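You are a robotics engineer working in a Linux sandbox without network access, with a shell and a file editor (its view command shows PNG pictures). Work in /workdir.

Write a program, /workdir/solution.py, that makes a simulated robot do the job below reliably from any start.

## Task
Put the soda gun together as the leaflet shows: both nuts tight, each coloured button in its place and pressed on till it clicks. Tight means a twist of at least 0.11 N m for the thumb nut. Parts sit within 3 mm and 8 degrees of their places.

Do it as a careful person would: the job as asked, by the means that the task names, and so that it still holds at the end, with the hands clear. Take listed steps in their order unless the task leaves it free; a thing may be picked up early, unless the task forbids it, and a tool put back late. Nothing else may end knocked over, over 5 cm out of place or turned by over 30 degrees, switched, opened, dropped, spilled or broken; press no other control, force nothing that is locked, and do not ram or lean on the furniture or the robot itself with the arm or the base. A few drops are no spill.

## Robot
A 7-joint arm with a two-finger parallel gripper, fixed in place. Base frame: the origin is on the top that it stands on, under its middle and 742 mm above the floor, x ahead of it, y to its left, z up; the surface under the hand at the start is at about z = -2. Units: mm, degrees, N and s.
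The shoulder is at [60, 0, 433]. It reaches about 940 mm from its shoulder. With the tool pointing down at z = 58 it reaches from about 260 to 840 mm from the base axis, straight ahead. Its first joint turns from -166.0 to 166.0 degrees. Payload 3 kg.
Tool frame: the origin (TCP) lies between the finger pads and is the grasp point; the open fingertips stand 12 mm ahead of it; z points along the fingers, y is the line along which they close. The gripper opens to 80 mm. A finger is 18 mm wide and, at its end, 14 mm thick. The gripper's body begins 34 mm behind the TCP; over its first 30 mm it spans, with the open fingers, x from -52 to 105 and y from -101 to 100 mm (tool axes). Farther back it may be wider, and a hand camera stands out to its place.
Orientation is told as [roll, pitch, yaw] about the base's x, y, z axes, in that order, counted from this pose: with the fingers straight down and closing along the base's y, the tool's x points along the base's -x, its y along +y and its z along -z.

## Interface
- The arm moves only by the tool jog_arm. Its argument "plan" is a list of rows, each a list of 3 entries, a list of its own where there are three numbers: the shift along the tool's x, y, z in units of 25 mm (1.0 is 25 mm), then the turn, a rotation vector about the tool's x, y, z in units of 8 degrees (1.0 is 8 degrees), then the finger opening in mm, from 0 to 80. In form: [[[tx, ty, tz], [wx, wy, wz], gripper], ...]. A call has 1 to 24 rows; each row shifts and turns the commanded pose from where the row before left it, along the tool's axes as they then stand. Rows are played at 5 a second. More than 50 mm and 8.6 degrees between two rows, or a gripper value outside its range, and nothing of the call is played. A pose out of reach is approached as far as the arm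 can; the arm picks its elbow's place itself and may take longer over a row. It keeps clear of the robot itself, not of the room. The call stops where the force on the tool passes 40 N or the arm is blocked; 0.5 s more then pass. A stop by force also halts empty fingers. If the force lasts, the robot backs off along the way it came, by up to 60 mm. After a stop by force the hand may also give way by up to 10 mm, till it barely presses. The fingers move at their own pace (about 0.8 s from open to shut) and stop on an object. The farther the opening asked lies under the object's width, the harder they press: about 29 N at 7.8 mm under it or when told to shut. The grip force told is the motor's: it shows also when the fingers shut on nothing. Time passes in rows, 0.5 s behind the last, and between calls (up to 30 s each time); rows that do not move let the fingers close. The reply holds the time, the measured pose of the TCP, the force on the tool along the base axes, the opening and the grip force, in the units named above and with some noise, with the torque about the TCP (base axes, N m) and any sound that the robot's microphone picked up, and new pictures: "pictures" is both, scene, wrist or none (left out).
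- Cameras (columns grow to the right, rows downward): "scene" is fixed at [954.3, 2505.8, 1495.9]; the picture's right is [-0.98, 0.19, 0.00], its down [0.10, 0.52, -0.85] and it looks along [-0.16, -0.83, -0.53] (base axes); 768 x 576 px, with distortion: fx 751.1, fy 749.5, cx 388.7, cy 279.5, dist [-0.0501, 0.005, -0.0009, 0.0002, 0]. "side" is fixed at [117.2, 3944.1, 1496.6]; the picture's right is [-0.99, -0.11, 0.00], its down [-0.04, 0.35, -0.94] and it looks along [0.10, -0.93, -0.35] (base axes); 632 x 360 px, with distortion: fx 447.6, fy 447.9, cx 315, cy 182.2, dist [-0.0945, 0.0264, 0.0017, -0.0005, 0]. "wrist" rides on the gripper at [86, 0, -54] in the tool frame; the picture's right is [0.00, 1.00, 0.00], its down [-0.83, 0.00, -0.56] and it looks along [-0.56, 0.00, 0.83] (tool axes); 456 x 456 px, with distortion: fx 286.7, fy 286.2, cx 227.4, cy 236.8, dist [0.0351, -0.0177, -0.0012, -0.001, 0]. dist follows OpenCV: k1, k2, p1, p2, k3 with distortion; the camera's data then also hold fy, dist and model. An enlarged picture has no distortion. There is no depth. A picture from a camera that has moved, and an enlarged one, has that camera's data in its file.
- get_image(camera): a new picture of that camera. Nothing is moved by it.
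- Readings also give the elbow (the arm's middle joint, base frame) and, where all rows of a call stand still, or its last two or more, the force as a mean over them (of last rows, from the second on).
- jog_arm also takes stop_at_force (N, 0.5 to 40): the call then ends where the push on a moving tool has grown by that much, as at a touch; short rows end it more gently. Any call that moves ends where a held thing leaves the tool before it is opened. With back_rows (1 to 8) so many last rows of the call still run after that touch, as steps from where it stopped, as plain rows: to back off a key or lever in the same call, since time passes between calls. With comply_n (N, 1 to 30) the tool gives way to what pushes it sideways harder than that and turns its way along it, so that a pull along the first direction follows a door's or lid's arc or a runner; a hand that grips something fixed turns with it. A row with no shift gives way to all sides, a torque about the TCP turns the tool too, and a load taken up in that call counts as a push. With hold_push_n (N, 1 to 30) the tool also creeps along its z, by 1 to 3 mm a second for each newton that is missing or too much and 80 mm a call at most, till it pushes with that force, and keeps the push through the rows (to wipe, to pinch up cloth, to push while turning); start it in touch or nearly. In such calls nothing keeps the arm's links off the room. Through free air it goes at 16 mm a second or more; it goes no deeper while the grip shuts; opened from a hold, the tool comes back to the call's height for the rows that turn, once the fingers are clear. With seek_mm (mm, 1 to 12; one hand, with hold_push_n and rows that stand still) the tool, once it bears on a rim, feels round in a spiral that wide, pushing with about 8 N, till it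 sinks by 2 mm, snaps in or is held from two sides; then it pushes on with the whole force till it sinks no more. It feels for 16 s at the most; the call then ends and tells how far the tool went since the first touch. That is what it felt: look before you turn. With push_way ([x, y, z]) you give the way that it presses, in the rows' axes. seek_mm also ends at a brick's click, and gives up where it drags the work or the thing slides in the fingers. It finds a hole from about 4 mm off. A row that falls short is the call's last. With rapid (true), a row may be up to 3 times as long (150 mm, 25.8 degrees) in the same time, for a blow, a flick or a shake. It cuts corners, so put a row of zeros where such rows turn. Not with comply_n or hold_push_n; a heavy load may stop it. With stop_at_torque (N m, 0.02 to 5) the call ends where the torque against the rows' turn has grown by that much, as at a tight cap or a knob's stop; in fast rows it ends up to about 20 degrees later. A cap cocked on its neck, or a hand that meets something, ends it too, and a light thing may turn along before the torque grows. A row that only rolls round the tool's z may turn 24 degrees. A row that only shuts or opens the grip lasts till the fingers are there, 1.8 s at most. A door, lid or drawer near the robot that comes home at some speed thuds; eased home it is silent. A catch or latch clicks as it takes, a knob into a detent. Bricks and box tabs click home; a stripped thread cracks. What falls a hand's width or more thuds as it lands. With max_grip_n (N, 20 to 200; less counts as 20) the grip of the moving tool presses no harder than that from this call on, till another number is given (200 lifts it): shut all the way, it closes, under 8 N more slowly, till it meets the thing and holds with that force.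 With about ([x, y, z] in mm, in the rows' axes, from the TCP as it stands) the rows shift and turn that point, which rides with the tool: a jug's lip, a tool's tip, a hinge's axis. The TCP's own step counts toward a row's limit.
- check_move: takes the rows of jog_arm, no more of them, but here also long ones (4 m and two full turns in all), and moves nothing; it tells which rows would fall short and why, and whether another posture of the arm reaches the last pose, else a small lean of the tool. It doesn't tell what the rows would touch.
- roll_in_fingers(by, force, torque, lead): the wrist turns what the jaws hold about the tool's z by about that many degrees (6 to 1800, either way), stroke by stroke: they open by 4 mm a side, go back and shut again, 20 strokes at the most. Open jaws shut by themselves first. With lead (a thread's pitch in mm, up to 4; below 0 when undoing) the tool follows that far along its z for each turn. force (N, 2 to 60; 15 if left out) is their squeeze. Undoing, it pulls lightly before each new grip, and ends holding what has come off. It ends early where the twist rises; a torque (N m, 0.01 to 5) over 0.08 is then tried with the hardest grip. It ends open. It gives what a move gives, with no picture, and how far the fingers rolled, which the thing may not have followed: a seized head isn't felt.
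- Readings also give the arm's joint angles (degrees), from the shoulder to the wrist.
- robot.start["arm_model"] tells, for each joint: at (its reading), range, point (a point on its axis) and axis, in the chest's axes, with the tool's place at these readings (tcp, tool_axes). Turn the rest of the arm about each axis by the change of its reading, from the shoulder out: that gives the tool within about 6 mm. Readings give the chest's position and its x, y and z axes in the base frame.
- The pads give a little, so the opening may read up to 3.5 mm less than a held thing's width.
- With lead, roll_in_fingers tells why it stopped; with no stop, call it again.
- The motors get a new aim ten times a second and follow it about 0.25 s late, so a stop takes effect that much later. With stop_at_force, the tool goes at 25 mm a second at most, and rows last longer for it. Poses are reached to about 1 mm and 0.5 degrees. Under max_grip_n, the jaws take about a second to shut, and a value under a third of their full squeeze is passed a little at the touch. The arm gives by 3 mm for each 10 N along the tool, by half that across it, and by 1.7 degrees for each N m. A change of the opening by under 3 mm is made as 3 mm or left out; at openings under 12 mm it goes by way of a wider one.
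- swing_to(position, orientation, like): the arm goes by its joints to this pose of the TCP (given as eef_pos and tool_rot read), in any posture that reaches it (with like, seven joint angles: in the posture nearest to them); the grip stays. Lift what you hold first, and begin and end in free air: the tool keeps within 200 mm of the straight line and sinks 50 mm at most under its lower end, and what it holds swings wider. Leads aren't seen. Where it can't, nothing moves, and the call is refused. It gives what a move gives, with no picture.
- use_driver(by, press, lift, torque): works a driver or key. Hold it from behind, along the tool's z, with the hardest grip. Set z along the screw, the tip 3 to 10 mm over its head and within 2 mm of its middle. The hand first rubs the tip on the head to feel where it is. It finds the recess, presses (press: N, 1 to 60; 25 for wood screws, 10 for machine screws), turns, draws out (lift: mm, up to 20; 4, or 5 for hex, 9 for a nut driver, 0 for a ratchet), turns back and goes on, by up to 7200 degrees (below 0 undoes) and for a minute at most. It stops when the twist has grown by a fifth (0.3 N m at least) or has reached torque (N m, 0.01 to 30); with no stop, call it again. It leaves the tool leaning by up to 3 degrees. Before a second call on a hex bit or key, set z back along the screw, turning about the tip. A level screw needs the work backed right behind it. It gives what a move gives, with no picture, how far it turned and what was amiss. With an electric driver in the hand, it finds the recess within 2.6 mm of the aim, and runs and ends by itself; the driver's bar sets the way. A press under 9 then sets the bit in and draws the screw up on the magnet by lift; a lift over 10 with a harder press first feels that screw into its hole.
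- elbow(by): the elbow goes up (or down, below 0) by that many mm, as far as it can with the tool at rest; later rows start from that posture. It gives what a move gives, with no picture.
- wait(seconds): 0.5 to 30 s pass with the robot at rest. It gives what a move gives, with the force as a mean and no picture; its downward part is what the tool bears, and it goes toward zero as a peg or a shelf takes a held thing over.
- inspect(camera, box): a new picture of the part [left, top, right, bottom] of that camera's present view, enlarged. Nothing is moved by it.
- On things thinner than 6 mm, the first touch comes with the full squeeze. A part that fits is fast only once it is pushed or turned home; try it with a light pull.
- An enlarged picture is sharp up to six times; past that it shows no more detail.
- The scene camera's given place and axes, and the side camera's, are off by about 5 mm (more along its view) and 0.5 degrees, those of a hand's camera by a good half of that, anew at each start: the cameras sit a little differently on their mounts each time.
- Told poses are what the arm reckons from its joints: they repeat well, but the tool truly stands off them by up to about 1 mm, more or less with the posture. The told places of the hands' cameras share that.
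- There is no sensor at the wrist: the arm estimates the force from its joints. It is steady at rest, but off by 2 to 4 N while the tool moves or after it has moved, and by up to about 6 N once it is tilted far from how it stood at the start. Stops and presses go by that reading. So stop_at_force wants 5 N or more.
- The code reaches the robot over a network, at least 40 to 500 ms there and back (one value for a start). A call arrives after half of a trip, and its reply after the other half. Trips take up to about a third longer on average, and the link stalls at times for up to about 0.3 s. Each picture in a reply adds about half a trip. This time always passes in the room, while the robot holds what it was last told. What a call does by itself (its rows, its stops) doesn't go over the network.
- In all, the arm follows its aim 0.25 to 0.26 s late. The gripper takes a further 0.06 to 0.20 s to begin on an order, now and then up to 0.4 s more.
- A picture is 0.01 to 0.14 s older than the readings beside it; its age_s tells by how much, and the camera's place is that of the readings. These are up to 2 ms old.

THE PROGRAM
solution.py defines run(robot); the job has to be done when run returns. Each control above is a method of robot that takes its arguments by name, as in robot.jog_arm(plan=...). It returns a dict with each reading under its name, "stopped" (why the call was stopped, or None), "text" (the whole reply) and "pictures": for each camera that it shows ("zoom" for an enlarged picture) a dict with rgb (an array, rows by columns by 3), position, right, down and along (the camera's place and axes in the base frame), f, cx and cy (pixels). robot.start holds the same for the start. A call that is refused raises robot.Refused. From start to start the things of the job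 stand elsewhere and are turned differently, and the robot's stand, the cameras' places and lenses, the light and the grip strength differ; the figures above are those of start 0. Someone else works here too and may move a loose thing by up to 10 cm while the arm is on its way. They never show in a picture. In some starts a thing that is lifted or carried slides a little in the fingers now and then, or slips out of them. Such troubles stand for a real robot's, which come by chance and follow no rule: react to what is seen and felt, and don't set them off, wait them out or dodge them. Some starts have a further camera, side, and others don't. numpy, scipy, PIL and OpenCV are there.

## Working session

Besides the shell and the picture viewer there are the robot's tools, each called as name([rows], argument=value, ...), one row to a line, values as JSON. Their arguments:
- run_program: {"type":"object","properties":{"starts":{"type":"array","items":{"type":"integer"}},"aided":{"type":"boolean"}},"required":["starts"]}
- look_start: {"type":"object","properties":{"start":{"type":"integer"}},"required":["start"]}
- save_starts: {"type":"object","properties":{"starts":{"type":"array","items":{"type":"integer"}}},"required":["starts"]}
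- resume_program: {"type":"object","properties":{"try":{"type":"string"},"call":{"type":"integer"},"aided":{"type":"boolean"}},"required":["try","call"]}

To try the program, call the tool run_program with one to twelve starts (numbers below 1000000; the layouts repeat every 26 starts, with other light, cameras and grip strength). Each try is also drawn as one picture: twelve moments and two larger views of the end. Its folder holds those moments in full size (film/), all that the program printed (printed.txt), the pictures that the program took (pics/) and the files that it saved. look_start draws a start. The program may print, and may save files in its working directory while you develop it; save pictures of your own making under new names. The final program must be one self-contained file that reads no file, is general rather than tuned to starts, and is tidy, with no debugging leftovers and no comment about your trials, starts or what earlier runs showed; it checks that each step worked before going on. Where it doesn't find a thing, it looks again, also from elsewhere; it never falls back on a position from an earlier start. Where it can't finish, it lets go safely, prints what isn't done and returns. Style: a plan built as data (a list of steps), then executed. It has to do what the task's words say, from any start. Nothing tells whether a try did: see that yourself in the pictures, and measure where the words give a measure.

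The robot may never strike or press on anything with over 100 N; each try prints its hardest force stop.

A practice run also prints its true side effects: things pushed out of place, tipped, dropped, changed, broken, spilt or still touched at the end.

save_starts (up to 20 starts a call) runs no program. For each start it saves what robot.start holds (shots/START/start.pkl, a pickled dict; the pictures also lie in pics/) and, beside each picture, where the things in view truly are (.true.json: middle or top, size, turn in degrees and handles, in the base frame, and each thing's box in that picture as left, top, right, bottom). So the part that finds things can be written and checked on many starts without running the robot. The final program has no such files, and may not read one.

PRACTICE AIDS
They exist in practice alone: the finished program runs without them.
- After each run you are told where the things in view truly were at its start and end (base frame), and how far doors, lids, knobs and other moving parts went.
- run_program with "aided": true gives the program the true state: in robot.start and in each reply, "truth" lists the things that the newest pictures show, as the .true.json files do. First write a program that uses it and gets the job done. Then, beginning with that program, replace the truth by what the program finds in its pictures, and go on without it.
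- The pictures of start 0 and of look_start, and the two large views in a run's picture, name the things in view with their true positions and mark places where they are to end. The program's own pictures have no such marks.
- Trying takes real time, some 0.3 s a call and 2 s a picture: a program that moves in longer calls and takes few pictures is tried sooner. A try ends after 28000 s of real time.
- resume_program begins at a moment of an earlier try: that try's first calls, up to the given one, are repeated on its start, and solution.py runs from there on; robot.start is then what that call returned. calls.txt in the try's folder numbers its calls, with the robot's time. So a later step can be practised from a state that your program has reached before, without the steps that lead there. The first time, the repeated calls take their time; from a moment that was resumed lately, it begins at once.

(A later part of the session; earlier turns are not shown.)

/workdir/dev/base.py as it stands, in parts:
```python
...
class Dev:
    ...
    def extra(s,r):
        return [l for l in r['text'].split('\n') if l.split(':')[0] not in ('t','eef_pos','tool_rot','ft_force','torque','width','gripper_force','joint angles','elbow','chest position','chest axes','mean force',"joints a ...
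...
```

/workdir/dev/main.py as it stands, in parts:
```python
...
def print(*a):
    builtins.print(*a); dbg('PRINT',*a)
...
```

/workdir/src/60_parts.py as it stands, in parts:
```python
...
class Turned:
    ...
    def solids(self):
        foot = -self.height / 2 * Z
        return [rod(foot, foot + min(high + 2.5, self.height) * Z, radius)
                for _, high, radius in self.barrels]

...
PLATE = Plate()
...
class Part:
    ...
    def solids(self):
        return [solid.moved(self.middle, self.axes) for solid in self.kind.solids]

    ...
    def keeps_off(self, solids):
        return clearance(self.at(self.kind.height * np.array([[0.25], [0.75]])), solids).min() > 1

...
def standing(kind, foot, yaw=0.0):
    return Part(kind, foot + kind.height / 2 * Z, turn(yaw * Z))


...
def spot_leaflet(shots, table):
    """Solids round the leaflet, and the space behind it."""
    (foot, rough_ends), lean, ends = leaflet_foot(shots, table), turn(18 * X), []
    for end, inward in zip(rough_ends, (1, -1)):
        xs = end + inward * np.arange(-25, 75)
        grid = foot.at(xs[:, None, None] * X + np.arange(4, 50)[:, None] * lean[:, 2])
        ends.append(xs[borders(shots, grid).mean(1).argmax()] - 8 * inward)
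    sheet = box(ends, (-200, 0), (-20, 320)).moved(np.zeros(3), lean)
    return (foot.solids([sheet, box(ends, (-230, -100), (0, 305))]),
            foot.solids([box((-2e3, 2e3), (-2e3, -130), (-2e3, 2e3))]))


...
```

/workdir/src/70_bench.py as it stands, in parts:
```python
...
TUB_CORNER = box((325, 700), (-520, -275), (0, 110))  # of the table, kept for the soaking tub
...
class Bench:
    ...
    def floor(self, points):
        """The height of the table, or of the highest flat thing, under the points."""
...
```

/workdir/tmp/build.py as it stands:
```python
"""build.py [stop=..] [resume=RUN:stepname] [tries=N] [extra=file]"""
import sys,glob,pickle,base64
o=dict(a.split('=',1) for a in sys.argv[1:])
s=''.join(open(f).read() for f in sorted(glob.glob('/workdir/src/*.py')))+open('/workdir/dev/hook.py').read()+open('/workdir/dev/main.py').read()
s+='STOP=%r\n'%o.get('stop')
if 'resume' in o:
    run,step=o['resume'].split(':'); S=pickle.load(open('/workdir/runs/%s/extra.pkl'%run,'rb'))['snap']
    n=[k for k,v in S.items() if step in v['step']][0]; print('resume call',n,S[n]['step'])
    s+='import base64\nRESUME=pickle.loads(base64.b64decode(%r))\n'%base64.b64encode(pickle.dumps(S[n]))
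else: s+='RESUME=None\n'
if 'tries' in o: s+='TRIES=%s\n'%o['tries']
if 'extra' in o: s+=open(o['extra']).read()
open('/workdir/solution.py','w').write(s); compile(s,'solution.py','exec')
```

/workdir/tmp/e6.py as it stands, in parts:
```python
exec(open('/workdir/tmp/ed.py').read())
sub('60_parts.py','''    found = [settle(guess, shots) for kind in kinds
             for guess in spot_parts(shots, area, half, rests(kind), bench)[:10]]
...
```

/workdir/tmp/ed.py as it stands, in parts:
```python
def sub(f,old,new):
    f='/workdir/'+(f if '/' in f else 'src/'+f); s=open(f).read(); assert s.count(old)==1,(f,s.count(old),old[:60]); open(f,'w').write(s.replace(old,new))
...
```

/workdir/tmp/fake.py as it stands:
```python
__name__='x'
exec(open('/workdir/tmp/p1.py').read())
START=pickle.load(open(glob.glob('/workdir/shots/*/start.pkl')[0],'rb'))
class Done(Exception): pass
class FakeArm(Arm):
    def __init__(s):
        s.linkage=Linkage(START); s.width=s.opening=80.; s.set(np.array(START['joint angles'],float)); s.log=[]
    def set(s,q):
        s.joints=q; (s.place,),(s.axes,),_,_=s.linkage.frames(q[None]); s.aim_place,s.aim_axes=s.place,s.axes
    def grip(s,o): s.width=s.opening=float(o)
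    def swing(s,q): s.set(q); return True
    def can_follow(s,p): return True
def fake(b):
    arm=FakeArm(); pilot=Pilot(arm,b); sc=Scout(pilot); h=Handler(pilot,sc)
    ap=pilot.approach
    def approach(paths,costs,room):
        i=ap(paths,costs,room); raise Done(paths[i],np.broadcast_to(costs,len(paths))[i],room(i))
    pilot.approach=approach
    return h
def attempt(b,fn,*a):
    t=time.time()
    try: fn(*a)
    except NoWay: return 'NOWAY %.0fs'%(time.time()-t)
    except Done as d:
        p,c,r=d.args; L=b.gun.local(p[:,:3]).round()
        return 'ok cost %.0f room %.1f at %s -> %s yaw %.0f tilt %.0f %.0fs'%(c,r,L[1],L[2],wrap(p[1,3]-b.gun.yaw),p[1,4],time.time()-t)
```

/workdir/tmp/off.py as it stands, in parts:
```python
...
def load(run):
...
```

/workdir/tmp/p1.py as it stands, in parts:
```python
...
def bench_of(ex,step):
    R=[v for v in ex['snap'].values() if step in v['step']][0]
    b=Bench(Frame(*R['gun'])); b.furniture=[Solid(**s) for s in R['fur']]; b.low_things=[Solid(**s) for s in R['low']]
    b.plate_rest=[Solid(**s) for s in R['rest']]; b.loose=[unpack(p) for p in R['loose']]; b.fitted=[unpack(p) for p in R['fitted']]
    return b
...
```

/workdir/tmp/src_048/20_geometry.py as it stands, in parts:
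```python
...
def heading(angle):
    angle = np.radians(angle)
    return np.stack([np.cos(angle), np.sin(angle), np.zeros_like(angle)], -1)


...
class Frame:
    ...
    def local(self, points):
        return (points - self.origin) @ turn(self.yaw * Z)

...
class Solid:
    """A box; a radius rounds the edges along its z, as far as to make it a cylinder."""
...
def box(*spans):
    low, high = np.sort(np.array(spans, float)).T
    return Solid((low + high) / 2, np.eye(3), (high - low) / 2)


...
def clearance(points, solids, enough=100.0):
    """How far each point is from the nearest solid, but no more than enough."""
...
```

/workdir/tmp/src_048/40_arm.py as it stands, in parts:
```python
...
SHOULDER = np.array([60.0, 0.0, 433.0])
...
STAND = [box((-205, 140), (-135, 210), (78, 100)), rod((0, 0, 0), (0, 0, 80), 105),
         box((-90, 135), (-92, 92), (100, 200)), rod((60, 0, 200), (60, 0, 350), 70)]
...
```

```bash
cd /workdir && python3 - <<'E'
exec(open('/workdir/tmp/ed.py').read())
sub('60_parts.py','box(ends, (-200, 0), (-20, 320))','box(ends, (-200, 3), (-20, 320))')
E
cat > tmp/g8.py <<'E'
exec(open('/workdir/tmp/fake.py').read())
F=pickle.load(open('tmp/fur.pkl','rb')); runs={int(r.split('start')[1])%26:r for r in sorted(F) if r[:3] in('043','048','036','035','034')}
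R=np.random.default_rng(int(sys.argv[1])); t0=time.time(); n=0
for lay in sorted(runs)[int(sys.argv[1])%2::2]:
    run=runs[lay]; ex=pickle.load(open('runs/%s/extra.pkl'%run,'rb'))
    try: b=bench_of(ex,'valve 2')
    except IndexError: print('skip',run); continue
    gun=b.gun; b.furniture,b.unmapped=([Solid(**s) for s in x] for x in F[run]); loose=list(b.loose)
    for k in range(40):
        p0=loose[R.integers(len(loose))]
        if p0.kind is PLATE: continue
        m=p0.middle+R.uniform(40,100)*heading(R.uniform(0,360)); m[2]=b.table.origin[2]+5
        p=standing(p0.kind,np.r_[m[:2],b.floor(m)]); b.loose=[q for q in loose if q is not p0]
        if clearance(p.middle+np.outer([0,20,50,90],Z),b.large_things+b.plate_rest+[s for q in b.loose for s in q.solids]).min()<p.kind.radius+5 or not p.keeps_off(b.low_things): continue
        n+=1; near=clearance(p.middle,b.furniture+b.table.solids([TUB_CORNER])); r=norm((p.middle-SHOULDER)[:2]); st=clearance(p.middle+80*Z,STAND)
        if near<50 or r>780 or st<60:
            b.loose.append(p); a=attempt(b,fake(b).pick,p)
            print(lay,p.kind.name,gun.local(p.middle).round(),'leaf %.0f r %.0f stand %.0f'%(near,r,st),a,'| DRAG '+attempt(b,fake(b).drag,p) if 'NOWAY' in a else '',flush=True)
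print('samples',n)
E
(timeout 560 python3 tmp/g8.py 0 > tmp/o1.txt 2>&1 & timeout 560 python3 tmp/g8.py 1 > tmp/o2.txt 2>&1; wait); cat tmp/o1.txt tmp/o2.txt | sed 's/at \[[^]]*\] -> \[[^]]*\]//g'
```

```text
2 valve [ -14. -250.  -52.] leaf 19 r 531 stand 100 ok cost 2 room 6.0  yaw -90 tilt -15 2s 
4 valve [  -1. -208.  -52.] leaf 31 r 569 stand 100 ok cost 2 room 16.6  yaw -110 tilt -15 2s 
4 button [-325. -156.  -64.] leaf 100 r 813 stand 100 ok cost 6 room 11.8  yaw 10 tilt 28 1s 
skip 035_start318
8 thumb nut [-106. -202.  -60.] leaf 49 r 524 stand 100 ok cost 0 room 14.8  yaw -80 tilt 0 1s 
8 valve [249. -36. -52.] leaf 100 r 781 stand 100 ok cost 2 room 2.5  yaw -20 tilt -15 5s 
8 valve [348.  -2. -52.] leaf 100 r 873 stand 100 NOWAY 1s | DRAG NOWAY 1s
8 valve [387. 140. -52.] leaf 100 r 902 stand 100 NOWAY 1s | DRAG NOWAY 1s
8 button [-108. -202.  -64.] leaf 48 r 522 stand 100 ok cost 0 room 12.2  yaw -80 tilt 0 1s 
8 valve [417. 104. -52.] leaf 100 r 933 stand 100 NOWAY 1s | DRAG NOWAY 1s
8 button [-279. -215.  -64.] leaf 42 r 414 stand 100 ok cost 0 room 15.8  yaw -20 tilt 0 1s 
10 valve [ 343. -125.  -52.] leaf 100 r 831 stand 100 ok cost 4 room 15.8  yaw -30 tilt -28 1s 
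10 valve [408. 101. -52.] leaf 100 r 842 stand 100 ok cost 5 room 28.0  yaw 160 tilt 38 1s 
10 button [-277.  178.  -63.] leaf 100 r 154 stand 20 ok cost 11 room 5.3  yaw -20 tilt 52 1s 
10 valve [ 374. -103.  -52.] leaf 100 r 852 stand 100 ok cost 7 room 28.0  yaw 160 tilt 38 1s 
10 button [-291.  136.  -63.] leaf 100 r 146 stand 42 ok cost 9 room 7.7  yaw -50 tilt 45 1s 
10 button [-263.  165.  -63.] leaf 100 r 168 stand 38 ok cost 9 room 10.4  yaw -30 tilt 45 1s 
14 button [-278. -189.  -64.] leaf 100 r 117 stand 20 ok cost 14 room 0.8  yaw 20 tilt 52 34s 
16 valve [ 335. -189.  -52.] leaf 86 r 830 stand 100 ok cost 4 room 8.3  yaw -40 tilt -28 1s 
16 valve [  73. -209.  -52.] leaf 47 r 619 stand 100 ok cost 0 room 11.3  yaw -70 tilt 0 1s 
16 valve [  56. -226.  -52.] leaf 31 r 617 stand 100 ok cost 2 room 16.2  yaw -80 tilt -15 1s 
16 button [-188.  218.  -64.] leaf 100 r 224 stand 33 ok cost 9 room 11.5  yaw -20 tilt 45 1s 
16 valve [ 362. -202.  -52.] leaf 73 r 859 stand 100 ok cost 12 room 24.5  yaw 130 tilt 52 1s 
16 valve [ 360. -192.  -52.] leaf 83 r 854 stand 100 ok cost 7 room 13.0  yaw 150 tilt 38 1s 
16 valve [ 290. -179.  -52.] leaf 79 r 786 stand 100 ok cost 2 room 19.4  yaw -50 tilt -15 1s 
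18 button [-199.  208.  -64.] leaf 100 r 205 stand 57 ok cost 8 room 13.9  yaw -10 tilt 38 1s 
20 valve [ 296. -178.  -52.] leaf 82 r 861 stand 100 NOWAY 2s | DRAG NOWAY 1s
20 button [ -75. -177.  -64.] leaf 47 r 547 stand 100 ok cost 0 room 11.3  yaw -80 tilt 0 1s 
20 button [-174. -270.  -64.] leaf 45 r 553 stand 100 ok cost 9 room 6.2  yaw -50 tilt -28 15s 
20 valve [332. -15. -52.] leaf 100 r 839 stand 100 ok cost 4 room 13.9  yaw -20 tilt -28 1s 
20 button [-308.   75.  -64.] leaf 100 r 209 stand 54 ok cost 8 room 11.0  yaw -40 tilt 38 1s 
22 valve [   4. -226.  -52.] leaf 22 r 641 stand 100 ok cost 2 room 8.9  yaw -90 tilt -15 1s 
22 valve [ -95. -208.  -52.] leaf 44 r 564 stand 100 ok cost 0 room 10.5  yaw -80 tilt 0 1s 
22 button [-320.  206.  -64.] leaf 100 r 122 stand 38 ok cost 10 room 5.3  yaw -10 tilt 52 1s 
22 button [-330.   68.  -64.] leaf 100 r 202 stand 45 ok cost 8 room 13.6  yaw -50 tilt 38 1s 
24 thumb nut [-441.   -9.  -60.] leaf 100 r 870 stand 100 NOWAY 0s | DRAG NOWAY 1s
24 valve [312.  -7. -52.] leaf 100 r 271 stand 51 ok cost 4 room 5.9  yaw -120 tilt 28 1s 
24 button [-390.   83.  -63.] leaf 100 r 796 stand 100 ok cost 5 room 18.0  yaw -170 tilt -15 1s 
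24 button [-390.  128.  -63.] leaf 100 r 788 stand 100 ok cost 5 room 18.0  yaw -180 tilt -15 1s 
samples 358
3 button [-413. -178.  -63.] leaf 100 r 793 stand 100 ok cost 5 room 18.0  yaw -160 tilt -15 1s 
3 thumb nut [  53. -196.  -60.] leaf 44 r 444 stand 100 ok cost 0 room 10.0  yaw -100 tilt 0 1s 
5 valve [355.  30. -52.] leaf 100 r 793 stand 100 ok cost 2 room 28.0  yaw -10 tilt -15 1s 
5 valve [323. -93. -52.] leaf 100 r 790 stand 100 ok cost 2 room 17.9  yaw -20 tilt -15 1s 
5 valve [354. -87. -52.] leaf 100 r 818 stand 100 ok cost 4 room 13.9  yaw -20 tilt -28 1s 
5 valve [432. -22. -52.] leaf 100 r 878 stand 100 NOWAY 1s | DRAG NOWAY 1s
5 valve [ 121. -226.  -52.] leaf 30 r 665 stand 100 ok cost 2 room 15.3  yaw -80 tilt -15 1s 
5 valve [ 156. -226.  -52.] leaf 28 r 694 stand 100 ok cost 2 room 13.4  yaw -80 tilt -15 1s 
7 button [  43. -196.  -64.] leaf 31 r 631 stand 100 ok cost 5 room 14.5  yaw -70 tilt -15 1s 
7 button [ -58. -202.  -64.] leaf 40 r 559 stand 100 ok cost 0 room 5.9  yaw -80 tilt 0 1s 
7 valve [416. 146. -52.] leaf 100 r 873 stand 100 NOWAY 1s | DRAG NOWAY 1s
skip 035_start321
11 thumb nut [ -78. -192.  -60.] leaf 46 r 480 stand 100 ok cost 0 room 12.0  yaw -80 tilt 0 1s 
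11 valve [ 314. -192.  -52.] leaf 84 r 798 stand 100 ok cost 2 room 28.0  yaw -30 tilt -15 1s 
11 button [-332.   69.  -64.] leaf 100 r 117 stand 35 ok cost 10 room 5.3  yaw -50 tilt 52 1s 
11 valve [374. -69. -52.] leaf 100 r 809 stand 100 ok cost 2 room 11.5  yaw 10 tilt -15 1s 
11 button [-279.  102.  -64.] leaf 100 r 136 stand 49 ok cost 9 room 12.6  yaw -30 tilt 45 1s 
13 button [-412.  -29.  -63.] leaf 100 r 268 stand 46 ok cost 5 room 15.0  yaw 90 tilt 15 1s 
13 valve [253. -37. -52.] leaf 100 r 811 stand 100 NOWAY 16s | DRAG ok cost -5 room 4.0  yaw 120 tilt 0 1s
13 valve [246. -38. -52.] leaf 100 r 804 stand 100 ok cost 2 room 0.6  yaw 10 tilt -15 40s 
13 valve [ 149. -308.  -52.] leaf 39 r 673 stand 100 ok cost 4 room 8.2  yaw 70 tilt 28 2s 
13 valve [309. -95. -52.] leaf 100 r 851 stand 100 ok cost 8 room 12.7  yaw -180 tilt 38 1s 
13 valve [ 310. -103.  -52.] leaf 100 r 851 stand 100 ok cost 8 room 13.6  yaw -180 tilt 38 1s 
15 thumb nut [-183. -216.  -60.] leaf 44 r 485 stand 100 ok cost 0 room 12.4  yaw -50 tilt 0 1s 
15 valve [ 359. -120.  -52.] leaf 100 r 887 stand 100 NOWAY 1s | DRAG NOWAY 1s
15 valve [ 221. -192.  -52.] leaf 33 r 788 stand 100 ok cost 2 room 15.5  yaw -70 tilt -15 1s 
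15 valve [ 285. -109.  -52.] leaf 100 r 813 stand 100 ok cost 2 room 27.2  yaw -30 tilt -15 1s 
15 thumb nut [ -39. -224.  -60.] leaf 23 r 590 stand 100 ok cost 2 room 9.3  yaw -80 tilt -15 1s 
15 valve [ 300. -108.  -52.] leaf 100 r 827 stand 100 ok cost 4 room 10.7  yaw -20 tilt -28 1s 
19 button [-267.   50.  -64.] leaf 100 r 244 stand 42 ok cost 6 room 8.6  yaw -10 tilt 28 1s 
19 button [-393.   66.  -64.] leaf 100 r 128 stand 14 NOWAY 27s | DRAG NOWAY 117s
21 valve [308. -92. -52.] leaf 100 r 845 stand 100 ok cost 5 room 28.0  yaw -180 tilt 38 1s 
21 valve [  -1. -221.  -52.] leaf 26 r 531 stand 100 ok cost 2 room 12.1  yaw -90 tilt -15 2s 
23 button [-388.   96.  -64.] leaf 100 r 155 stand 40 ok cost 9 room 5.9  yaw -30 tilt 45 1s 
23 valve [ 196. -165.  -52.] leaf 91 r 791 stand 100 ok cost 2 room 6.4  yaw -60 tilt -15 1s 
23 thumb nut [  13. -245.  -60.] leaf 15 r 666 stand 100 ok cost 4 room 6.7  yaw -90 tilt -15 2s 
25 button [-339.  125.  -64.] leaf 100 r 96 stand 16 NOWAY 27s | DRAG NOWAY 115s
25 button [-339.   65.  -64.] leaf 100 r 146 stand 56 ok cost 10 room 10.2  yaw -90 tilt 45 1s 
samples 355
```

```bash
cd /workdir && python3 tmp/build.py tries=9 && awk 'length>100' src/*.py
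```

```text
(no output)
```

run_program(starts=[393,406,416,396,397,398,399,400,401,403,410,414], aided=true)

```text
start 393: the program ran to its end; ended at 2188 s after 1142 calls; force stops 0; side effects: none; picture: runs/049_start393/film.png
truly, at the start (base frame, mm): valve middle [399.0, 287.0, 17.0], turned 96.0 degrees; valve middle [229.0, 178.0, 17.0], turned -87.0 degrees; valve middle [413.0, 327.0, 17.0], turned -105.0 degrees; valve middle [294.0, 206.0, 20.0], turned -53.0 degrees; valve middle [82.0, 344.0, 17.0], turned 131.0 degrees; button plate middle [212.0, 304.0, 17.0], turned 5.0 degrees; thumb nut middle [560.0, 84.0, 9.0], turned -109.0 degrees; thumb nut middle [335.0, 312.0, 9.0], turned -146.0 degrees; red button middle [734.0, 188.0, 6.0], turned -148.0 degrees; yellow button middle [574.0, 342.0, 6.0], turned -79.0 degrees; white button middle [375.0, 43.0, 6.0], turned -171.0 degrees; orange button middle [729.0, 310.0, 6.0], turned -121.0 degrees; green button middle [479.0, 310.0, 6.0], turned -85.0 degrees; blue button middle [388.0, 1.0, 6.0], turned -110.0 degrees
truly, at the end (base frame, mm): button plate middle [361.0, 168.0, 72.0], turned -1.0 degrees; thumb nut middle [417.0, 167.0, 85.0], turned -91.0 degrees; thumb nut middle [305.0, 169.0, 85.0], turned -101.0 degrees; red button middle [334.0, 156.0, 86.0], turned 11.0 degrees; yellow button middle [335.0, 182.0, 86.0], turned -94.0 degrees; white button middle [361.0, 155.0, 86.0], turned -166.0 degrees; orange button middle [362.0, 181.0, 86.0], turned -116.0 degrees; green button middle [388.0, 155.0, 86.0], turned -180.0 degrees; blue button middle [389.0, 180.0, 86.0], turned 145.0 degrees; plate rest middle [212.0, 304.0, 6.0], turned 5.0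 degrees; valve stand middle [131.0, 163.0, 6.0], turned -1.0 degrees; leaflet middle [365.0, 507.0, 139.0], turned 2.0 degrees
put in valve 1: stopped in row 4: the held thing left the tool; the commanded pose is now the measured one
put on thumb nut 1: stopped in row 3: the held thing left the tool; the commanded pose is now the measured one
The soda gun is put together.

start 406: the program ran to its end; ended at 1331 s after 742 calls; force stops 0; side effects: none; picture: runs/049_start406/film.png
truly, at the start (base frame, mm): valve middle [442.0, 250.0, 20.0], turned -2.0 degrees; valve middle [533.0, 330.0, 17.0], turned -42.0 degrees; valve middle [775.0, 351.0, 17.0], turned -83.0 degrees; valve middle [453.0, 366.0, 17.0], turned 139.0 degrees; valve middle [502.0, 525.0, 17.0], turned -11.0 degrees; valve middle [599.0, 135.0, 17.0], turned 37.0 degrees; button plate middle [676.0, 230.0, 15.0], turned -110.0 degrees; thumb nut middle [472.0, 67.0, 8.0], turned -132.0 degrees; thumb nut middle [522.0, 138.0, 8.0], turned 75.0 degrees; red button middle [584.0, 13.0, 5.0], turned -40.0 degrees; yellow button middle [259.0, 174.0, 5.0], turned -46.0 degrees; white button middle [382.0, -91.0, 5.0], turned -131.0 degrees; orange button middle [454.0, -2.0, 5.0], turned 144.0 degrees; green button middle [333.0, 287.0, 5.0], turned -73.0 degrees; blue button middle [560.0, 62.0, 5.0], turned 163.0 degrees; leaflet middle [748.0, -11.0, 139.0], turned -128.0 degrees
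truly, at the end (base frame, mm): valve middle [451.0, 204.0, 69.0], turned -131.0 degrees; valve middle [434.0, 184.0, 69.0], turned -55.0 degrees; valve middle [471.0, 187.0, 69.0], turned -61.0 degrees; valve middle [488.0, 208.0, 69.0], turned -24.0 degrees; valve middle [469.0, 224.0, 69.0], turned 131.0 degrees; button plate middle [461.0, 195.0, 72.0], turned -130.0 degrees; thumb nut middle [497.0, 238.0, 84.0], turned 165.0 degrees; thumb nut middle [424.0, 153.0, 84.0], turned -41.0 degrees; red button middle [469.0, 224.0, 86.0], turned 178.0 degrees; yellow button middle [488.0, 208.0, 86.0], turned -144.0 degrees; white button middle [451.0, 204.0, 86.0], turned -147.0 degrees; orange button middle [471.0, 187.0, 86.0], turned 149.0 degrees; green button middle [434.0, 184.0, 86.0], turned -78.0 degrees; blue button middle [454.0, 167.0, 86.0], turned 168.0 degrees; leaflet middle [748.0, -11.0, 139.0], turned -128.0 degrees; plate rest middle [676.0, 230.0, 6.0], turned -110.0 degrees
The soda gun is put together.

start 416: the program ran to its end; ended at 1582 s after 783 calls; force stops 0; side effects: none; picture: runs/049_start416/film.png
truly, at the start (base frame, mm): valve middle [469.0, 642.0, 16.0], turned -37.0 degrees; button plate middle [694.0, 355.0, 14.0], turned -116.0 degrees; thumb nut middle [371.0, 10.0, 8.0], turned -76.0 degrees; red button middle [619.0, 145.0, 5.0], turned 176.0 degrees; blue button middle [546.0, 81.0, 5.0], turned -50.0 degrees; leaflet middle [772.0, 62.0, 141.0], turned -134.0 degrees
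truly, at the end (base frame, mm): valve middle [509.0, 347.0, 68.0], turned 126.0 degrees; valve middle [492.0, 326.0, 68.0], turned 160.0 degrees; button plate middle [503.0, 318.0, 71.0], turned -129.0 degrees; thumb nut middle [537.0, 361.0, 84.0], turned -37.0 degrees; thumb nut middle [467.0, 274.0, 84.0], turned -147.0 degrees; red button middle [509.0, 347.0, 85.0], turned 44.0 degrees; yellow button middle [529.0, 330.0, 85.0], turned -9.0 degrees; white button middle [492.0, 326.0, 85.0], turned -114.0 degrees; orange button middle [513.0, 309.0, 85.0], turned 111.0 degrees; green button middle [475.0, 305.0, 85.0], turned 43.0 degrees; blue button middle [496.0, 288.0, 85.0], turned 155.0 degrees; leaflet middle [772.0, 62.0, 141.0], turned -134.0 degrees; plate rest middle [694.0, 355.0, 5.0], turned -116.0 degrees; valve stand middle [605.0, 499.0, 5.0], turned -132.0 degrees
put on thumb nut 2: stopped in row 6: the held thing left the tool; the commanded pose is now the measured one
put on the green button: the fingers missed the button
The soda gun is put together.

start 396: the program ran to its end; ended at 1739 s after 879 calls; force stops 0; side effects: none; picture: runs/049_start396/film.png
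truly, at the start (base frame, mm): valve middle [652.0, 455.0, 10.0], turned -176.0 degrees; valve middle [868.0, 174.0, 10.0], turned -105.0 degrees; valve middle [706.0, 221.0, 10.0], turned -61.0 degrees; valve middle [641.0, 310.0, 13.0], turned 75.0 degrees; valve middle [654.0, 381.0, 10.0], turned 34.0 degrees; valve middle [792.0, 138.0, 10.0], turned -120.0 degrees; button plate middle [682.0, 141.0, 8.0], turned -158.0 degrees; thumb nut middle [474.0, 461.0, 1.0], turned 110.0 degrees; thumb nut middle [567.0, 410.0, 1.0], turned 113.0 degrees; yellow button middle [543.0, 137.0, -2.0], turned 1.0 degrees; white button middle [387.0, 101.0, -2.0], turned 133.0 degrees; blue button middle [507.0, 157.0, -2.0], turned -35.0 degrees; leaflet middle [455.0, -67.0, 131.0], turned 179.0 degrees; plate rest middle [682.0, 141.0, -2.0], turned -158.0 degrees
truly, at the end (base frame, mm): valve middle [604.0, 246.0, 62.0], turned 175.0 degrees; valve middle [550.0, 249.0, 62.0], turned 102.0 degrees; valve middle [578.0, 274.0, 62.0], turned -86.0 degrees; valve middle [551.0, 275.0, 62.0], turned -29.0 degrees; valve middle [577.0, 248.0, 62.0], turned 61.0 degrees; valve middle [605.0, 272.0, 62.0], turned 166.0 degrees; button plate middle [578.0, 260.0, 65.0], turned -2.0 degrees; thumb nut middle [633.0, 258.0, 77.0], turned 98.0 degrees; thumb nut middle [521.0, 263.0, 77.0], turned 94.0 degrees; red button middle [605.0, 272.0, 78.0], turned -74.0 degrees; yellow button middle [604.0, 246.0, 78.0], turned 97.0 degrees; white button middle [578.0, 274.0, 78.0], turned 149.0 degrees; orange button middle [577.0, 248.0, 78.0], turned -83.0 degrees; green button middle [551.0, 275.0, 78.0], turned -56.0 degrees; blue button middle [550.0, 249.0, 78.0], turned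 -140.0 degrees; leaflet middle [455.0, -67.0, 131.0], turned 179.0 degrees
put in valve 4: stopped in row 6: the held thing left the tool; the commanded pose is now the measured one
put in valve 4: no clear way was found
put on the button plate: the button plate did not go on
put on the green button: no clear way was found
The soda gun is put together.

start 397: the program ran to its end; ended at 1556 s after 801 calls; force stops 0; side effects: none; picture: runs/049_start397/film.png
truly, at the start (base frame, mm): 
truly, at the end (base frame, mm): 
put on the button plate: the button plate had to be shifted clear first
put on the button plate: the button plate needs a better grip
put on the red button: the button is no longer where it was
The soda gun is put together.

start 398: the program ran to its end; ended at 1391 s after 760 calls; force stops 0; side effects: none; picture: runs/049_start398/film.png
truly, at the start (base frame, mm): valve middle [750.0, 472.0, 10.0], turned 38.0 degrees; valve middle [352.0, 355.0, 10.0], turned -173.0 degrees; valve middle [628.0, 615.0, 10.0], turned -23.0 degrees; valve middle [548.0, 424.0, 10.0], turned -83.0 degrees; valve middle [752.0, 378.0, 10.0], turned 148.0 degrees; valve middle [553.0, 116.0, 10.0], turned -90.0 degrees; button plate middle [634.0, 260.0, 10.0], turned -162.0 degrees; thumb nut middle [749.0, 320.0, 2.0], turned 114.0 degrees; thumb nut middle [515.0, 44.0, 2.0], turned 57.0 degrees; red button middle [324.0, 310.0, -1.0], turned -80.0 degrees; yellow button middle [195.0, 271.0, -1.0], turned 146.0 degrees; white button middle [593.0, 164.0, -1.0], turned 106.0 degrees; orange button middle [447.0, -4.0, -1.0], turned 159.0 degrees; blue button middle [373.0, 9.0, -1.0],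 turned -138.0 degrees
truly, at the end (base frame, mm): valve middle [489.0, 307.0, 62.0], turned -173.0 degrees; valve middle [508.0, 327.0, 62.0], turned 122.0 degrees; valve middle [527.0, 310.0, 62.0], turned 3.0 degrees; valve middle [471.0, 288.0, 62.0], turned -37.0 degrees; valve middle [490.0, 270.0, 62.0], turned 152.0 degrees; valve middle [508.0, 290.0, 62.0], turned -114.0 degrees; button plate middle [499.0, 299.0, 65.0], turned -133.0 degrees; thumb nut middle [536.0, 340.0, 78.0], turned 113.0 degrees; thumb nut middle [461.0, 257.0, 78.0], turned 82.0 degrees; red button middle [508.0, 327.0, 79.0], turned -83.0 degrees; yellow button middle [527.0, 310.0, 79.0], turned -119.0 degrees; white button middle [489.0, 307.0, 79.0], turned -159.0 degrees; orange button middle [508.0, 290.0, 79.0], turned 154.0 degrees; green button middle [471.0, 288.0, 79.0], turned 45.0 degrees; blue button middle [490.0, 270.0, 79.0], turned 136.0 degrees; plate rest middle [634.0, 260.0, 0.0], turned -162.0 degrees
put on the green button: no clear way was found
The soda gun is put together.

start 399: the program ran to its end; ended at 1364 s after 750 calls; force stops 0; side effects: none; picture: runs/049_start399/film.png
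truly, at the start (base frame, mm): valve middle [386.0, -448.0, 16.0], turned -137.0 degrees; valve middle [242.0, -633.0, 16.0], turned -145.0 degrees; valve middle [149.0, -596.0, 16.0], turned 9.0 degrees; valve middle [291.0, -641.0, 16.0], turned -111.0 degrees; valve middle [422.0, -389.0, 16.0], turned -15.0 degrees; valve middle [293.0, -480.0, 19.0], turned 12.0 degrees; button plate middle [272.0, -725.0, 15.0], turned 138.0 degrees; thumb nut middle [370.0, -398.0, 8.0], turned -48.0 degrees; thumb nut middle [308.0, -389.0, 8.0], turned -99.0 degrees; red button middle [237.0, -290.0, 5.0], turned -19.0 degrees; yellow button middle [7.0, -513.0, 5.0], turned -42.0 degrees; white button middle [59.0, -418.0, 5.0], turned 8.0 degrees; orange button middle [52.0, -303.0, 5.0], turned -10.0 degrees; green button middle [46.0, -200.0, 5.0], turned 49.0 degrees; blue button middle [107.0, -551.0, 5.0], turned -33.0 degrees; leaflet middle [-45.0, -708.0, 127.0], turned 129.0 degrees
truly, at the end (base frame, mm): 
put on the white button: the button is no longer where it was
The soda gun is put together.

start 400: the program ran to its end; ended at 1651 s after 826 calls; force stops 0; side effects: none; picture: runs/049_start400/film.png
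truly, at the start (base frame, mm): valve middle [614.0, 515.0, 12.0], turned 143.0 degrees; valve middle [546.0, 158.0, 12.0], turned -159.0 degrees; valve middle [725.0, 385.0, 12.0], turned 85.0 degrees; valve middle [572.0, 225.0, 12.0], turned -73.0 degrees; valve middle [798.0, 371.0, 12.0], turned 58.0 degrees; valve middle [506.0, 496.0, 12.0], turned 28.0 degrees; button plate middle [672.0, 269.0, 10.0], turned -127.0 degrees; thumb nut middle [305.0, 213.0, 3.0], turned -179.0 degrees; thumb nut middle [656.0, 118.0, 3.0], turned -36.0 degrees; yellow button middle [592.0, 138.0, 0.0], turned 145.0 degrees; orange button middle [411.0, 60.0, 0.0], turned 149.0 degrees; blue button middle [506.0, 95.0, 0.0], turned -144.0 degrees; leaflet middle [685.0, -91.0, 116.0], turned -136.0 degrees; plate rest middle [672.0, 269.0, 0.0], turned -127.0 degrees
truly, at the end (base frame, mm): valve middle [463.0, 225.0, 64.0], turned 170.0 degrees; valve middle [480.0, 246.0, 64.0], turned -125.0 degrees; valve middle [465.0, 188.0, 64.0], turned -63.0 degrees; valve middle [445.0, 205.0, 64.0], turned -55.0 degrees; valve middle [483.0, 209.0, 64.0], turned -143.0 degrees; valve middle [500.0, 229.0, 64.0], turned 34.0 degrees; button plate middle [472.0, 218.0, 67.0], turned -130.0 degrees; thumb nut middle [437.0, 174.0, 79.0], turned -142.0 degrees; thumb nut middle [509.0, 259.0, 79.0], turned -68.0 degrees; red button middle [480.0, 246.0, 80.0], turned 170.0 degrees; yellow button middle [500.0, 229.0, 80.0], turned -110.0 degrees; white button middle [463.0, 225.0, 80.0], turned 62.0 degrees; orange button middle [483.0, 209.0, 80.0], turned -116.0 degrees; green button middle [445.0, 205.0, 80.0], turned -73.0 degrees; blue button middle [465.0, 188.0, 80.0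], turned -68.0 degrees; leaflet middle [685.0, -91.0, 116.0], turned -136.0 degrees
put on the orange button: the button had to be shifted clear first
put on the orange button: the fingers missed the button
put on the orange button: the button had to be shifted clear first
put on the green button: no clear way was found
The soda gun is put together.

start 401: the program ran to its end; ended at 1536 s after 767 calls; force stops 0; side effects: none; picture: runs/049_start401/film.png
truly, at the start (base frame, mm): valve middle [779.0, 345.0, 17.0], turned 65.0 degrees; valve middle [730.0, 353.0, 17.0], turned -172.0 degrees; valve middle [514.0, 2.0, 17.0], turned -28.0 degrees; valve middle [392.0, 288.0, 17.0], turned 167.0 degrees; valve middle [655.0, 261.0, 17.0], turned 74.0 degrees; valve middle [442.0, 289.0, 17.0], turned -25.0 degrees; button plate middle [679.0, 133.0, 17.0], turned -133.0 degrees; thumb nut middle [499.0, 48.0, 9.0], turned -60.0 degrees; thumb nut middle [289.0, 22.0, 9.0], turned -98.0 degrees; red button middle [425.0, 9.0, 6.0], turned 141.0 degrees; yellow button middle [208.0, 167.0, 6.0], turned -111.0 degrees; white button middle [219.0, -29.0, 6.0], turned 23.0 degrees; orange button middle [305.0, -111.0, 6.0], turned -15.0 degrees; green button middle [319.0, -154.0, 6.0], turned 172.0 degrees; blue button middle [235.0, 61.0, 6.0], turned -31.0 degrees; leaflet middle [603.0, -158.0, 134.0], turned -135.0 degrees
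truly, at the end (base frame, mm): valve middle [468.0, 159.0, 69.0], turned 121.0 degrees; valve middle [468.0, 197.0, 69.0], turned 111.0 degrees; valve middle [449.0, 177.0, 69.0], turned 79.0 degrees; valve middle [487.0, 178.0, 69.0], turned -180.0 degrees; valve middle [430.0, 159.0, 69.0], turned 14.0 degrees; button plate middle [458.0, 168.0, 72.0], turned -135.0 degrees; thumb nut middle [498.0, 208.0, 85.0], turned -117.0 degrees; thumb nut middle [419.0, 129.0, 85.0], turned -108.0 degrees; red button middle [468.0, 197.0, 86.0], turned 149.0 degrees; yellow button middle [487.0, 178.0, 86.0], turned -57.0 degrees; white button middle [449.0, 178.0, 86.0], turned 28.0 degrees; orange button middle [468.0, 159.0, 86.0], turned 58.0 degrees; green button middle [430.0, 159.0, 86.0], turned 138.0 degrees; blue button middle [449.0, 140.0, 86.0], turned -39.0 degrees; leaflet middle [603.0, -158.0, 134.0], turned -135.0 degrees; plate rest middle [679.0, 133.0, 6.0], turned -133.0 degrees
The soda gun is put together.

start 403: the program ran to its end; ended at 1932 s after 924 calls; force stops 0; side effects: none; picture: runs/049_start403/film.png
truly, at the start (base frame, mm): valve middle [846.0, 149.0, 16.0], turned -2.0 degrees; valve middle [800.0, 183.0, 16.0], turned 130.0 degrees; valve middle [860.0, 203.0, 16.0], turned -124.0 degrees; valve middle [540.0, 372.0, 16.0], turned -158.0 degrees; valve middle [747.0, 44.0, 16.0], turned -110.0 degrees; valve middle [644.0, 217.0, 16.0], turned 163.0 degrees; button plate middle [681.0, 121.0, 14.0], turned 164.0 degrees; thumb nut middle [576.0, 176.0, 8.0], turned 9.0 degrees; thumb nut middle [194.0, 420.0, 8.0], turned -169.0 degrees; red button middle [330.0, 140.0, 5.0], turned 122.0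 degrees; yellow button middle [317.0, 263.0, 5.0], turned 32.0 degrees; white button middle [417.0, 191.0, 5.0], turned 150.0 degrees; orange button middle [388.0, 463.0, 5.0], turned 168.0 degrees; green button middle [192.0, 326.0, 5.0], turned 148.0 degrees; blue button middle [333.0, 303.0, 5.0], turned 157.0 degrees
truly, at the end (base frame, mm): valve middle [583.0, 260.0, 68.0], turned 15.0 degrees; valve middle [609.0, 286.0, 68.0], turned -106.0 degrees; button plate middle [583.0, 273.0, 71.0], turned 0.0 degrees; thumb nut middle [526.0, 273.0, 84.0], turned -62.0 degrees; thumb nut middle [638.0, 273.0, 84.0], turned -173.0 degrees; red button middle [609.0, 286.0, 85.0], turned -112.0 degrees; yellow button middle [609.0, 260.0, 85.0], turned 67.0 degrees; white button middle [583.0, 286.0, 85.0], turned -25.0 degrees; orange button middle [583.0, 260.0, 85.0], turned 162.0 degrees; green button middle [555.0, 286.0, 85.0], turned -166.0 degrees; blue button middle [556.0, 260.0, 85.0], turned 115.0 degrees; plate rest middle [681.0, 121.0, 5.0], turned 164.0 degrees; leaflet middle [482.0, -78.0, 121.0], turned 172.0 degrees; valve stand middle [812.0, 284.0, 5.0], turned -180.0 degrees
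put on the button plate: the held thing left the tool; the commanded pose is now the measured one
put on the button plate: the button plate had to be shifted clear first
put on the button plate: the button plate needs a better grip
put on the button plate: the button plate is no longer where it was
The soda gun is put together.

start 410: the program ran to its end; ended at 1623 s after 788 calls; force stops 0; side effects: none; picture: runs/049_start410/film.png
truly, at the start (base frame, mm): valve middle [166.0, 692.0, 10.0], turned 70.0 degrees; valve middle [434.0, 663.0, 10.0], turned 98.0 degrees; valve middle [448.0, 713.0, 10.0], turned -48.0 degrees; valve middle [165.0, 389.0, 10.0], turned -174.0 degrees; valve middle [198.0, 670.0, 10.0], turned -180.0 degrees; valve middle [403.0, 704.0, 10.0], turned -71.0 degrees; button plate middle [454.0, 529.0, 9.0], turned -65.0 degrees; thumb nut middle [141.0, 436.0, 1.0], turned -81.0 degrees; thumb nut middle [308.0, 195.0, 1.0], turned -2.0 degrees; red button middle [329.0, 133.0, -2.0], turned -76.0 degrees; yellow button middle [187.0, 246.0, -2.0], turned 70.0 degrees; white button middle [418.0, 424.0, -2.0], turned 38.0 degrees; orange button middle [227.0, 244.0, -2.0], turned 63.0 degrees; green button middle [470.0, 286.0, -2.0], turned 160.0 degrees
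truly, at the end (base frame, mm): valve middle [289.0, 459.0, 62.0], turned -96.0 degrees; valve middle [315.0, 456.0, 62.0], turned 50.0 degrees; valve middle [312.0, 430.0, 62.0], turned -22.0 degrees; valve middle [319.0, 483.0, 62.0], turned 159.0 degrees; valve middle [286.0, 433.0, 62.0], turned -82.0 degrees; valve middle [292.0, 486.0, 62.0], turned 69.0 degrees; button plate middle [302.0, 458.0, 65.0], turned -97.0 degrees; thumb nut middle [309.0, 513.0, 77.0], turned -86.0 degrees; thumb nut middle [295.0, 402.0, 77.0], turned -4.0 degrees; red button middle [292.0, 486.0, 78.0], turned -75.0 degrees; yellow button middle [319.0, 483.0, 78.0], turned -165.0 degrees; white button middle [289.0, 459.0, 78.0], turned 33.0 degrees; orange button middle [315.0, 456.0, 78.0], turned 38.0 degrees; green button middle [286.0, 433.0, 78.0], turned -135.0 degrees; blue button middle [312.0, 430.0, 78.0], turned -175.0 degrees; plate rest middle [454.0, 529.0, -1.0], turned -65.0 degrees
put on the red button: the fingers missed the button
The soda gun is put together.

start 414: the program ran to its end; ended at 1584 s after 753 calls; force stops 0; side effects: none; picture: runs/049_start414/film.png
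truly, at the start (base frame, mm): valve middle [139.0, 332.0, 17.0], turned -44.0 degrees; valve middle [378.0, 199.0, 20.0], turned 76.0 degrees; valve middle [538.0, 452.0, 17.0], turned 101.0 degrees; valve middle [412.0, 70.0, 17.0], turned -13.0 degrees; valve middle [199.0, 315.0, 17.0], turned -54.0 degrees; valve middle [525.0, 201.0, 20.0], turned 71.0 degrees; button plate middle [325.0, 362.0, 15.0], turned 22.0 degrees; thumb nut middle [495.0, 320.0, 8.0], turned -133.0 degrees; thumb nut middle [833.0, 289.0, 8.0], turned -63.0 degrees; red button middle [683.0, 277.0, 5.0], turned 129.0 degrees; yellow button middle [792.0, 111.0, 5.0], turned -70.0 degrees; white button middle [732.0, 197.0, 5.0], turned -59.0 degrees; orange button middle [662.0, 179.0, 5.0], turned 120.0 degrees; green button middle [538.0, 354.0, 5.0], turned 133.0 degrees; blue button middle [505.0, 88.0, 5.0], turned 5.0 degrees; plate rest middle [325.0, 362.0, 5.0], turned 22.0 degrees
truly, at the end (base frame, mm): 
put on the green button: no clear way was found
The soda gun is put together.
```

```bash
cd /workdir; for r in 396 398 400 414; do echo == $r; sed -n '/STEP put on the green/,/STEP press the green/p' runs/049_start$r/dbg.txt | grep -v "^   #\|refine" | cut -c1-160 | grep -v "^> \(check\|height\|look\)"; done; echo; sed -n '/STEP put on the button plate/,/STEP put on thumb/p' runs/049_start396/dbg.txt | grep -v "refine" | cut -c1-260 | head -50
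```

```text
== 396
STEP put on the green button call 808 real 2739
> pick button+1 [-292.1 -123.8  -63. ] s0.55
< look_again button+1 [-292.4 -123.7  -63. ] s0.49
< pick held [-1.7  0.  10.5] lean 15
PRINT put on the green button: no clear way was found
> recover
< check_grip held [-2.   0.2 10.4] lean 15
> set_down 
< height_on inf s0.11
> examine button-1 [-280.  160.  -60.] s1.00
< examine button+1 [-279.7  160.1  -63.3] s0.63 [ 70. 136. 101.]
> pick button+1 [-279.7  160.1  -63.3] s0.63
< look_again button+1 [-279.8  160.2  -63.3] s0.67
< pick held [-0.1  0.   8.2] lean 0
< check_grip held [-0.1  0.1  8.2] lean -0
< height_above 1.3
< height_above 1.3
< height_on 1.6 s0.56
STEP press the green button home call 866 real 2804
== 398
STEP put on the green button call 690 real 2451
> pick button+1 [-349.8  -46.7  -64.1] s0.63
< look_again button+1 [-349.8  -46.9  -64.1] s0.64
< pick held [-4.3  0.  10.8] lean 28
PRINT put on the green button: no clear way was found
> recover
< check_grip held [-4.3 -0.3 10.9] lean 28
> set_down 
< height_on inf s0.09
> examine button-1 [-40. 200. -60.] s1.00
< examine button+1 [-39.5 200.1 -63.6] s0.66 [ 56. 101.  57.]
> pick button+1 [-39.5 200.1 -63.6] s0.66
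< look_again button+1 [-39.6 200.2 -63.6] s0.63
< pick held [-0.2  0.   8.2] lean 0
< check_grip held [ 0.8 -0.2  8. ] lean -0
< height_above 1.6
< height_above 1.6
< height_on 2.5 s0.45
STEP press the green button home call 747 real 2507
== 400
STEP put on the green button call 755 real 2872
> pick button+1 [-186.2  137.5  -63.1] s0.56
< look_again button+1 [-186.6  137.7  -63.1] s0.52
< pick held [-4.4  0.  11. ] lean 28
PRINT put on the green button: no clear way was found
> recover
< check_grip held [-4.3 -0.1 11. ] lean 28
> set_down 
< height_on inf s0.12
> examine button-1 [ 40. 200. -60.] s1.00
< examine button+1 [ 40.5 200.4 -63.3] s0.69 [ 80. 131.  67.]
> pick button+1 [ 40.5 200.4 -63.3] s0.69
< look_again button+1 [ 40.6 200.3 -63.3] s0.68
< pick held [0.1 0.  8.9] lean -0
< check_grip held [-0.1  0.1  8.9] lean -1
< height_above 1.3
< height_above 1.3
< height_on 1.7 s0.60
STEP press the green button home call 813 real 2930
== 414
STEP put on the green button call 682 real 2600
> pick button+1 [ -89.9 -100.4  -63.7] s0.58
< look_again button+1 [ -90.2 -100.2  -63.7] s0.62
< pick held [-1.9  0.  10.2] lean 15
PRINT put on the green button: no clear way was found
> recover
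< check_grip held [-2.4 -0.6 10.1] lean 14
> set_down 
< height_on inf s0.15
> examine button-1 [-80. 200. -60.] s1.00
< examine button+1 [-79.5 199.5 -63.9] s0.63 [34. 91. 61.]
> pick button+1 [-79.5 199.5 -63.9] s0.63
< look_again button+1 [-80.  199.5 -63.9] s0.66
< pick held [-0.7  0.   8.4] lean 0
< check_grip held [-0.8 -0.8  8.6] lean -0
< height_above 1.0
< height_above 1.0
< height_on 0.8 s0.62
STEP press the green button home call 740 real 2662

STEP put on the button plate call 427 real 2045
> pick button plate+1 [ 108.5 -116.1  -53.7] s0.71
   #428 696.4 jog2 g80  [551.0, 273.1, 131.0] [-0.1, 14.6, -47.1] F [0.3, 0.8, -0.7] Tz -0.07 w 79.8 0.1 q [26, 34, 0, 118, 24, 34, 52]
   #429 700.6 swing_to {'position': [660.4, 131.1, 111.0], 'like': [-2, 44, 16, 124, 16, -14, -32]} [660.7, 131.5, 110.9] [0.2, -27.9, 23.0] F [0.1, 2.1, -0.9] Tz -0.08 w 79.8 0.1 q [-1, 43, 13, 124, 7, -14, -23]
   #430 701.7 swing_to {'position': [660.4, 131.1, 75.3], 'like': [-2, 50, 16, 121, 15, -17, -33]} [660.6, 130.8, 75.6] [0.2, -27.9, 22.9] F [0.1, 2.6, 1.2] Tz -0.1 w 79.8 0.1 q [0, 49, 13, 121, 6, -16, -24]
   #431 check every row is in reach
> look_again button plate+1 [ 108.5 -116.1  -53.7] s0.71
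   #432 703.1 wait {'seconds': 0.5} [660.3, 130.9, 75.5] [0.2, -27.9, 22.9] F [0.2, 2.6, 1.2] Tz -0.09 w 79.8 0.1 q [0, 49, 13, 121, 6, -16, -23]
   #433 pic 102 look_again
< look_again button plate+1 [ 108.9 -115.9  -53.7] s0.75
   #434 704.8 jog2 g70  [660.3, 130.9, 75.5] [0.2, -27.9, 22.9] F [0.3, 2.6, 1.3] Tz -0.09 w 69.7 0.0 q [0, 49, 13, 121, 6, -16, -23]
   #435 707.5 jog2 g70 {'stop_at_force': 12} [660.9, 131.8, 23.4] [0.2, -27.9, 22.9] F [1.6, 0.9, 0.5] Tz 0.04 w 69.7 0.1 q [0, 57, 12, 115, 5, -19, -24]
   #436 708.9 jog3 g70 {'stop_at_force': 12} [661.0, 131.5, 20.8] [0.2, -27.9, 22.9] F [1.4, 1.4, 0.3] Tz 0.03 w 69.7 0.0 q [0, 58, 12, 115, 5, -19, -24]
   #437 710.9 jog2 g0  [660.7, 131.4, 20.5] [-0.2, -28.0, 22.9] F [1.4, 1.9, 0.3] Tz -0.02 w 51.5 37.1 q [0, 58, 12, 115, 5, -19, -24]
   #438 713.8 jog6 g0 {'stop_at_force': 25} [660.0, 131.8, 75.0] [-0.2, -28.0, 22.9] F [2.4, 3.3, -4.4] Tz -0.17 w 51.5 36.6 q [0, 49, 12, 121, 6, -16, -23]
< pick held [-14.1   0.   22.8] lean -28
   #439 715.4 swing_to {'position': [660.0, 131.8, 191.0], 'like': [-1, 31, 14, 129, 8, -7, -22]} [659.5, 131.1, 190.8] [0.3, -28.0, 22.6] F [1.5, 1.4, -2.8] Tz 0.05 w 51.5 36.5 q [-2, 30, 14, 129, 7, -6, -21]
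   #440 719.5 swing_to {'position': [600.3, 259.1, 191.0], 'like': [17, 42, 7, 92, 7, 73, -159]} [600.2, 259.5, 191.5] [-0.2, -27.8, 178.0] F [0.1, -0.1, -3.1] Tz -0.12 w 51.5 36.9 q [17, 41, 5, 92, 7, 72, -159]
   #441 720.8 swing_to {'position': [600.3, 259.1, 132.5], 'like': [17, 48, 6, 90, 7, 68, -160]} [600.1, 259.2, 133.1] [-0.2, -27.8, 178.0] F [-0.5, 1.5, -1.7] Tz 0.11 w 51.5 36.6 q [17, 47, 6, 90, 7, 67, -159]
   #442 check every row is in reach
> check_grip
   #443 722.2 wait {'seconds': 0.5} [600.2, 258.9, 133.1] [-0.2, -27.8, 178.0] F [-0.4, 1.6, -1.6] Tz 0.09 w 51.5 37.1 q [17, 47, 6, 90, 7, 67, -159]
   #444 pic 103 check_grip
< check_grip held [-12.6   7.4  24.8] lean -35
   #445 724.3 jog4 g0  [601.7, 266.4, 100.8] [0.1, -35.4, 177.8] F [-0.3, 2.2, -0.5] Tz 0.12 w 51.5 36.9 q [16, 57, 7, 78, 7, 77, -159]
   #446 725.4 jog2 g0  [601.9, 266.5, 99.0] [0.1, -35.4, 177.8] F [-1.1, 2.1, -0.4] Tz 0.06 w 51.5 36.5 q [16, 57, 7, 78, 7, 77, -159]
   #447 727.6 jog21 g0 {'stop_at_force': 7.0} [603.2, 267.1, 95.3] [0.2, -35.4, 177.8] F [-2.3, 1.3, 1.7] Tz 0.15 w 51.5 37.0 q [16, 58, 7, 77, 7, 77, -159] stopped in row 8: the force on the tool changed by as much as was asked; the commanded pose now lies on
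> height_above 
< height_above 18.5
> feel_in
   #448 745.0 jog3 g0 {'hold_push_n': 8, 'seek_mm': 4, 'push_way': [0.6, -0.0, 0.8]} [603.3, 267.0, 95.2] [0.1, -35.3, 178.1] F [0.3, 3.1, 6.6] Tz 0.05 w 51.5 37.0 q [15, 58, 8, 77, 6, 76, -159] the tool went since the first touch: [-0.2, -0.1, 0.0]
> height_above 
< height_above 18.3
PRINT put on the button plate: the button plate did not go on
> recover
   #449 746.1 jog2 g0  [603.3, 266.8, 95.2] [0.1, -35.3, 178.1] F [-0.3, 2.8, 6.9] Tz 0.05 w 51.5 37.5 q [15, 58, 8, 77, 6, 76, -159]
   #450 748.5 jog5 g0 {'stop_at_force': 25} [602.2, 266.5, 129.0] [0.0, -35.4, 178.1] F [-0.8, 2.0, -3.1] Tz 0.06 w 51.5 37.0 q [14, 54, 9, 79, 6, 78, -158]
> check_grip
   #451 749.7 wait {'seconds': 0.5} [602.1, 266.6, 128.9] [0.0, -35.5, 178.2] F [-0.8, 2.1, -3.1] Tz 0.08 w 51.5 36.7 q [14, 54, 9, 79, 6, 78, -158]
   #452 pic 104 check_grip
< check_grip held [-12.1  -4.4  26.6] lean -36
> set_down 
   #453 752.5 swing_to {'position': [242.2, 444.9, 77.4], 'like': [59, 40, 6, 117, 7, 50, -166]} [242.1, 445.2, 77.2] [0.0, -28.0, -135.1] F [1.9, 3.5, -0.9] Tz -0.03 w 51.5 37.0 q [55, 40, 8, 116, 4, 49, -164]
   #454 check every row is in reach
   #455 754.6 jog5 g0  [242.4, 444.9, 34.4] [0.0, -28.0, -135.2] F [-0.1, 2.2, -0.5] Tz 0.12 w 51.5 36.7 q [55, 47, 8, 113, 3, 46, -164]
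   #456 755.7 jog2 g0  [242.1, 445.0, 32.1] [0.0, -28.0, -135.2] F [0.6, 1.8, -0.9] Tz -0.01 w 51.5 36.9 q [55, 47, 8, 113, 2, 46, -164]
   #457 760.6 jog21 g0 {'stop_at_force': 7.0} [243.8, 446.4, 8.2] [0.1, -28.1, -135.2] F [0.0, 2.7, 0.1] Tz 0.09 w 51.5 36.5 q [56, 51, 7, 111, 3, 45, -164]
   #458 762.1 jog2 g71.5  [243.5, 446.7, 7.9] [0.1, -28.1, -134.7] F [-0.1, 2.9, 0.1] Tz 0.12 w 71.4 0.2 q [56, 51, 7, 110, 3, 45, -164]
   #459 765.9 jog7 g71.5 {'stop_at_force': 25} [243.3, 445.6, 78.0] [0.1, -28.1, -134.7] F [-0.7, 1.7, -1.4] Tz -0.16 w 71.4 0.1 q [54, 40, 9, 116, 2, 50, -163]
> height_on  
```

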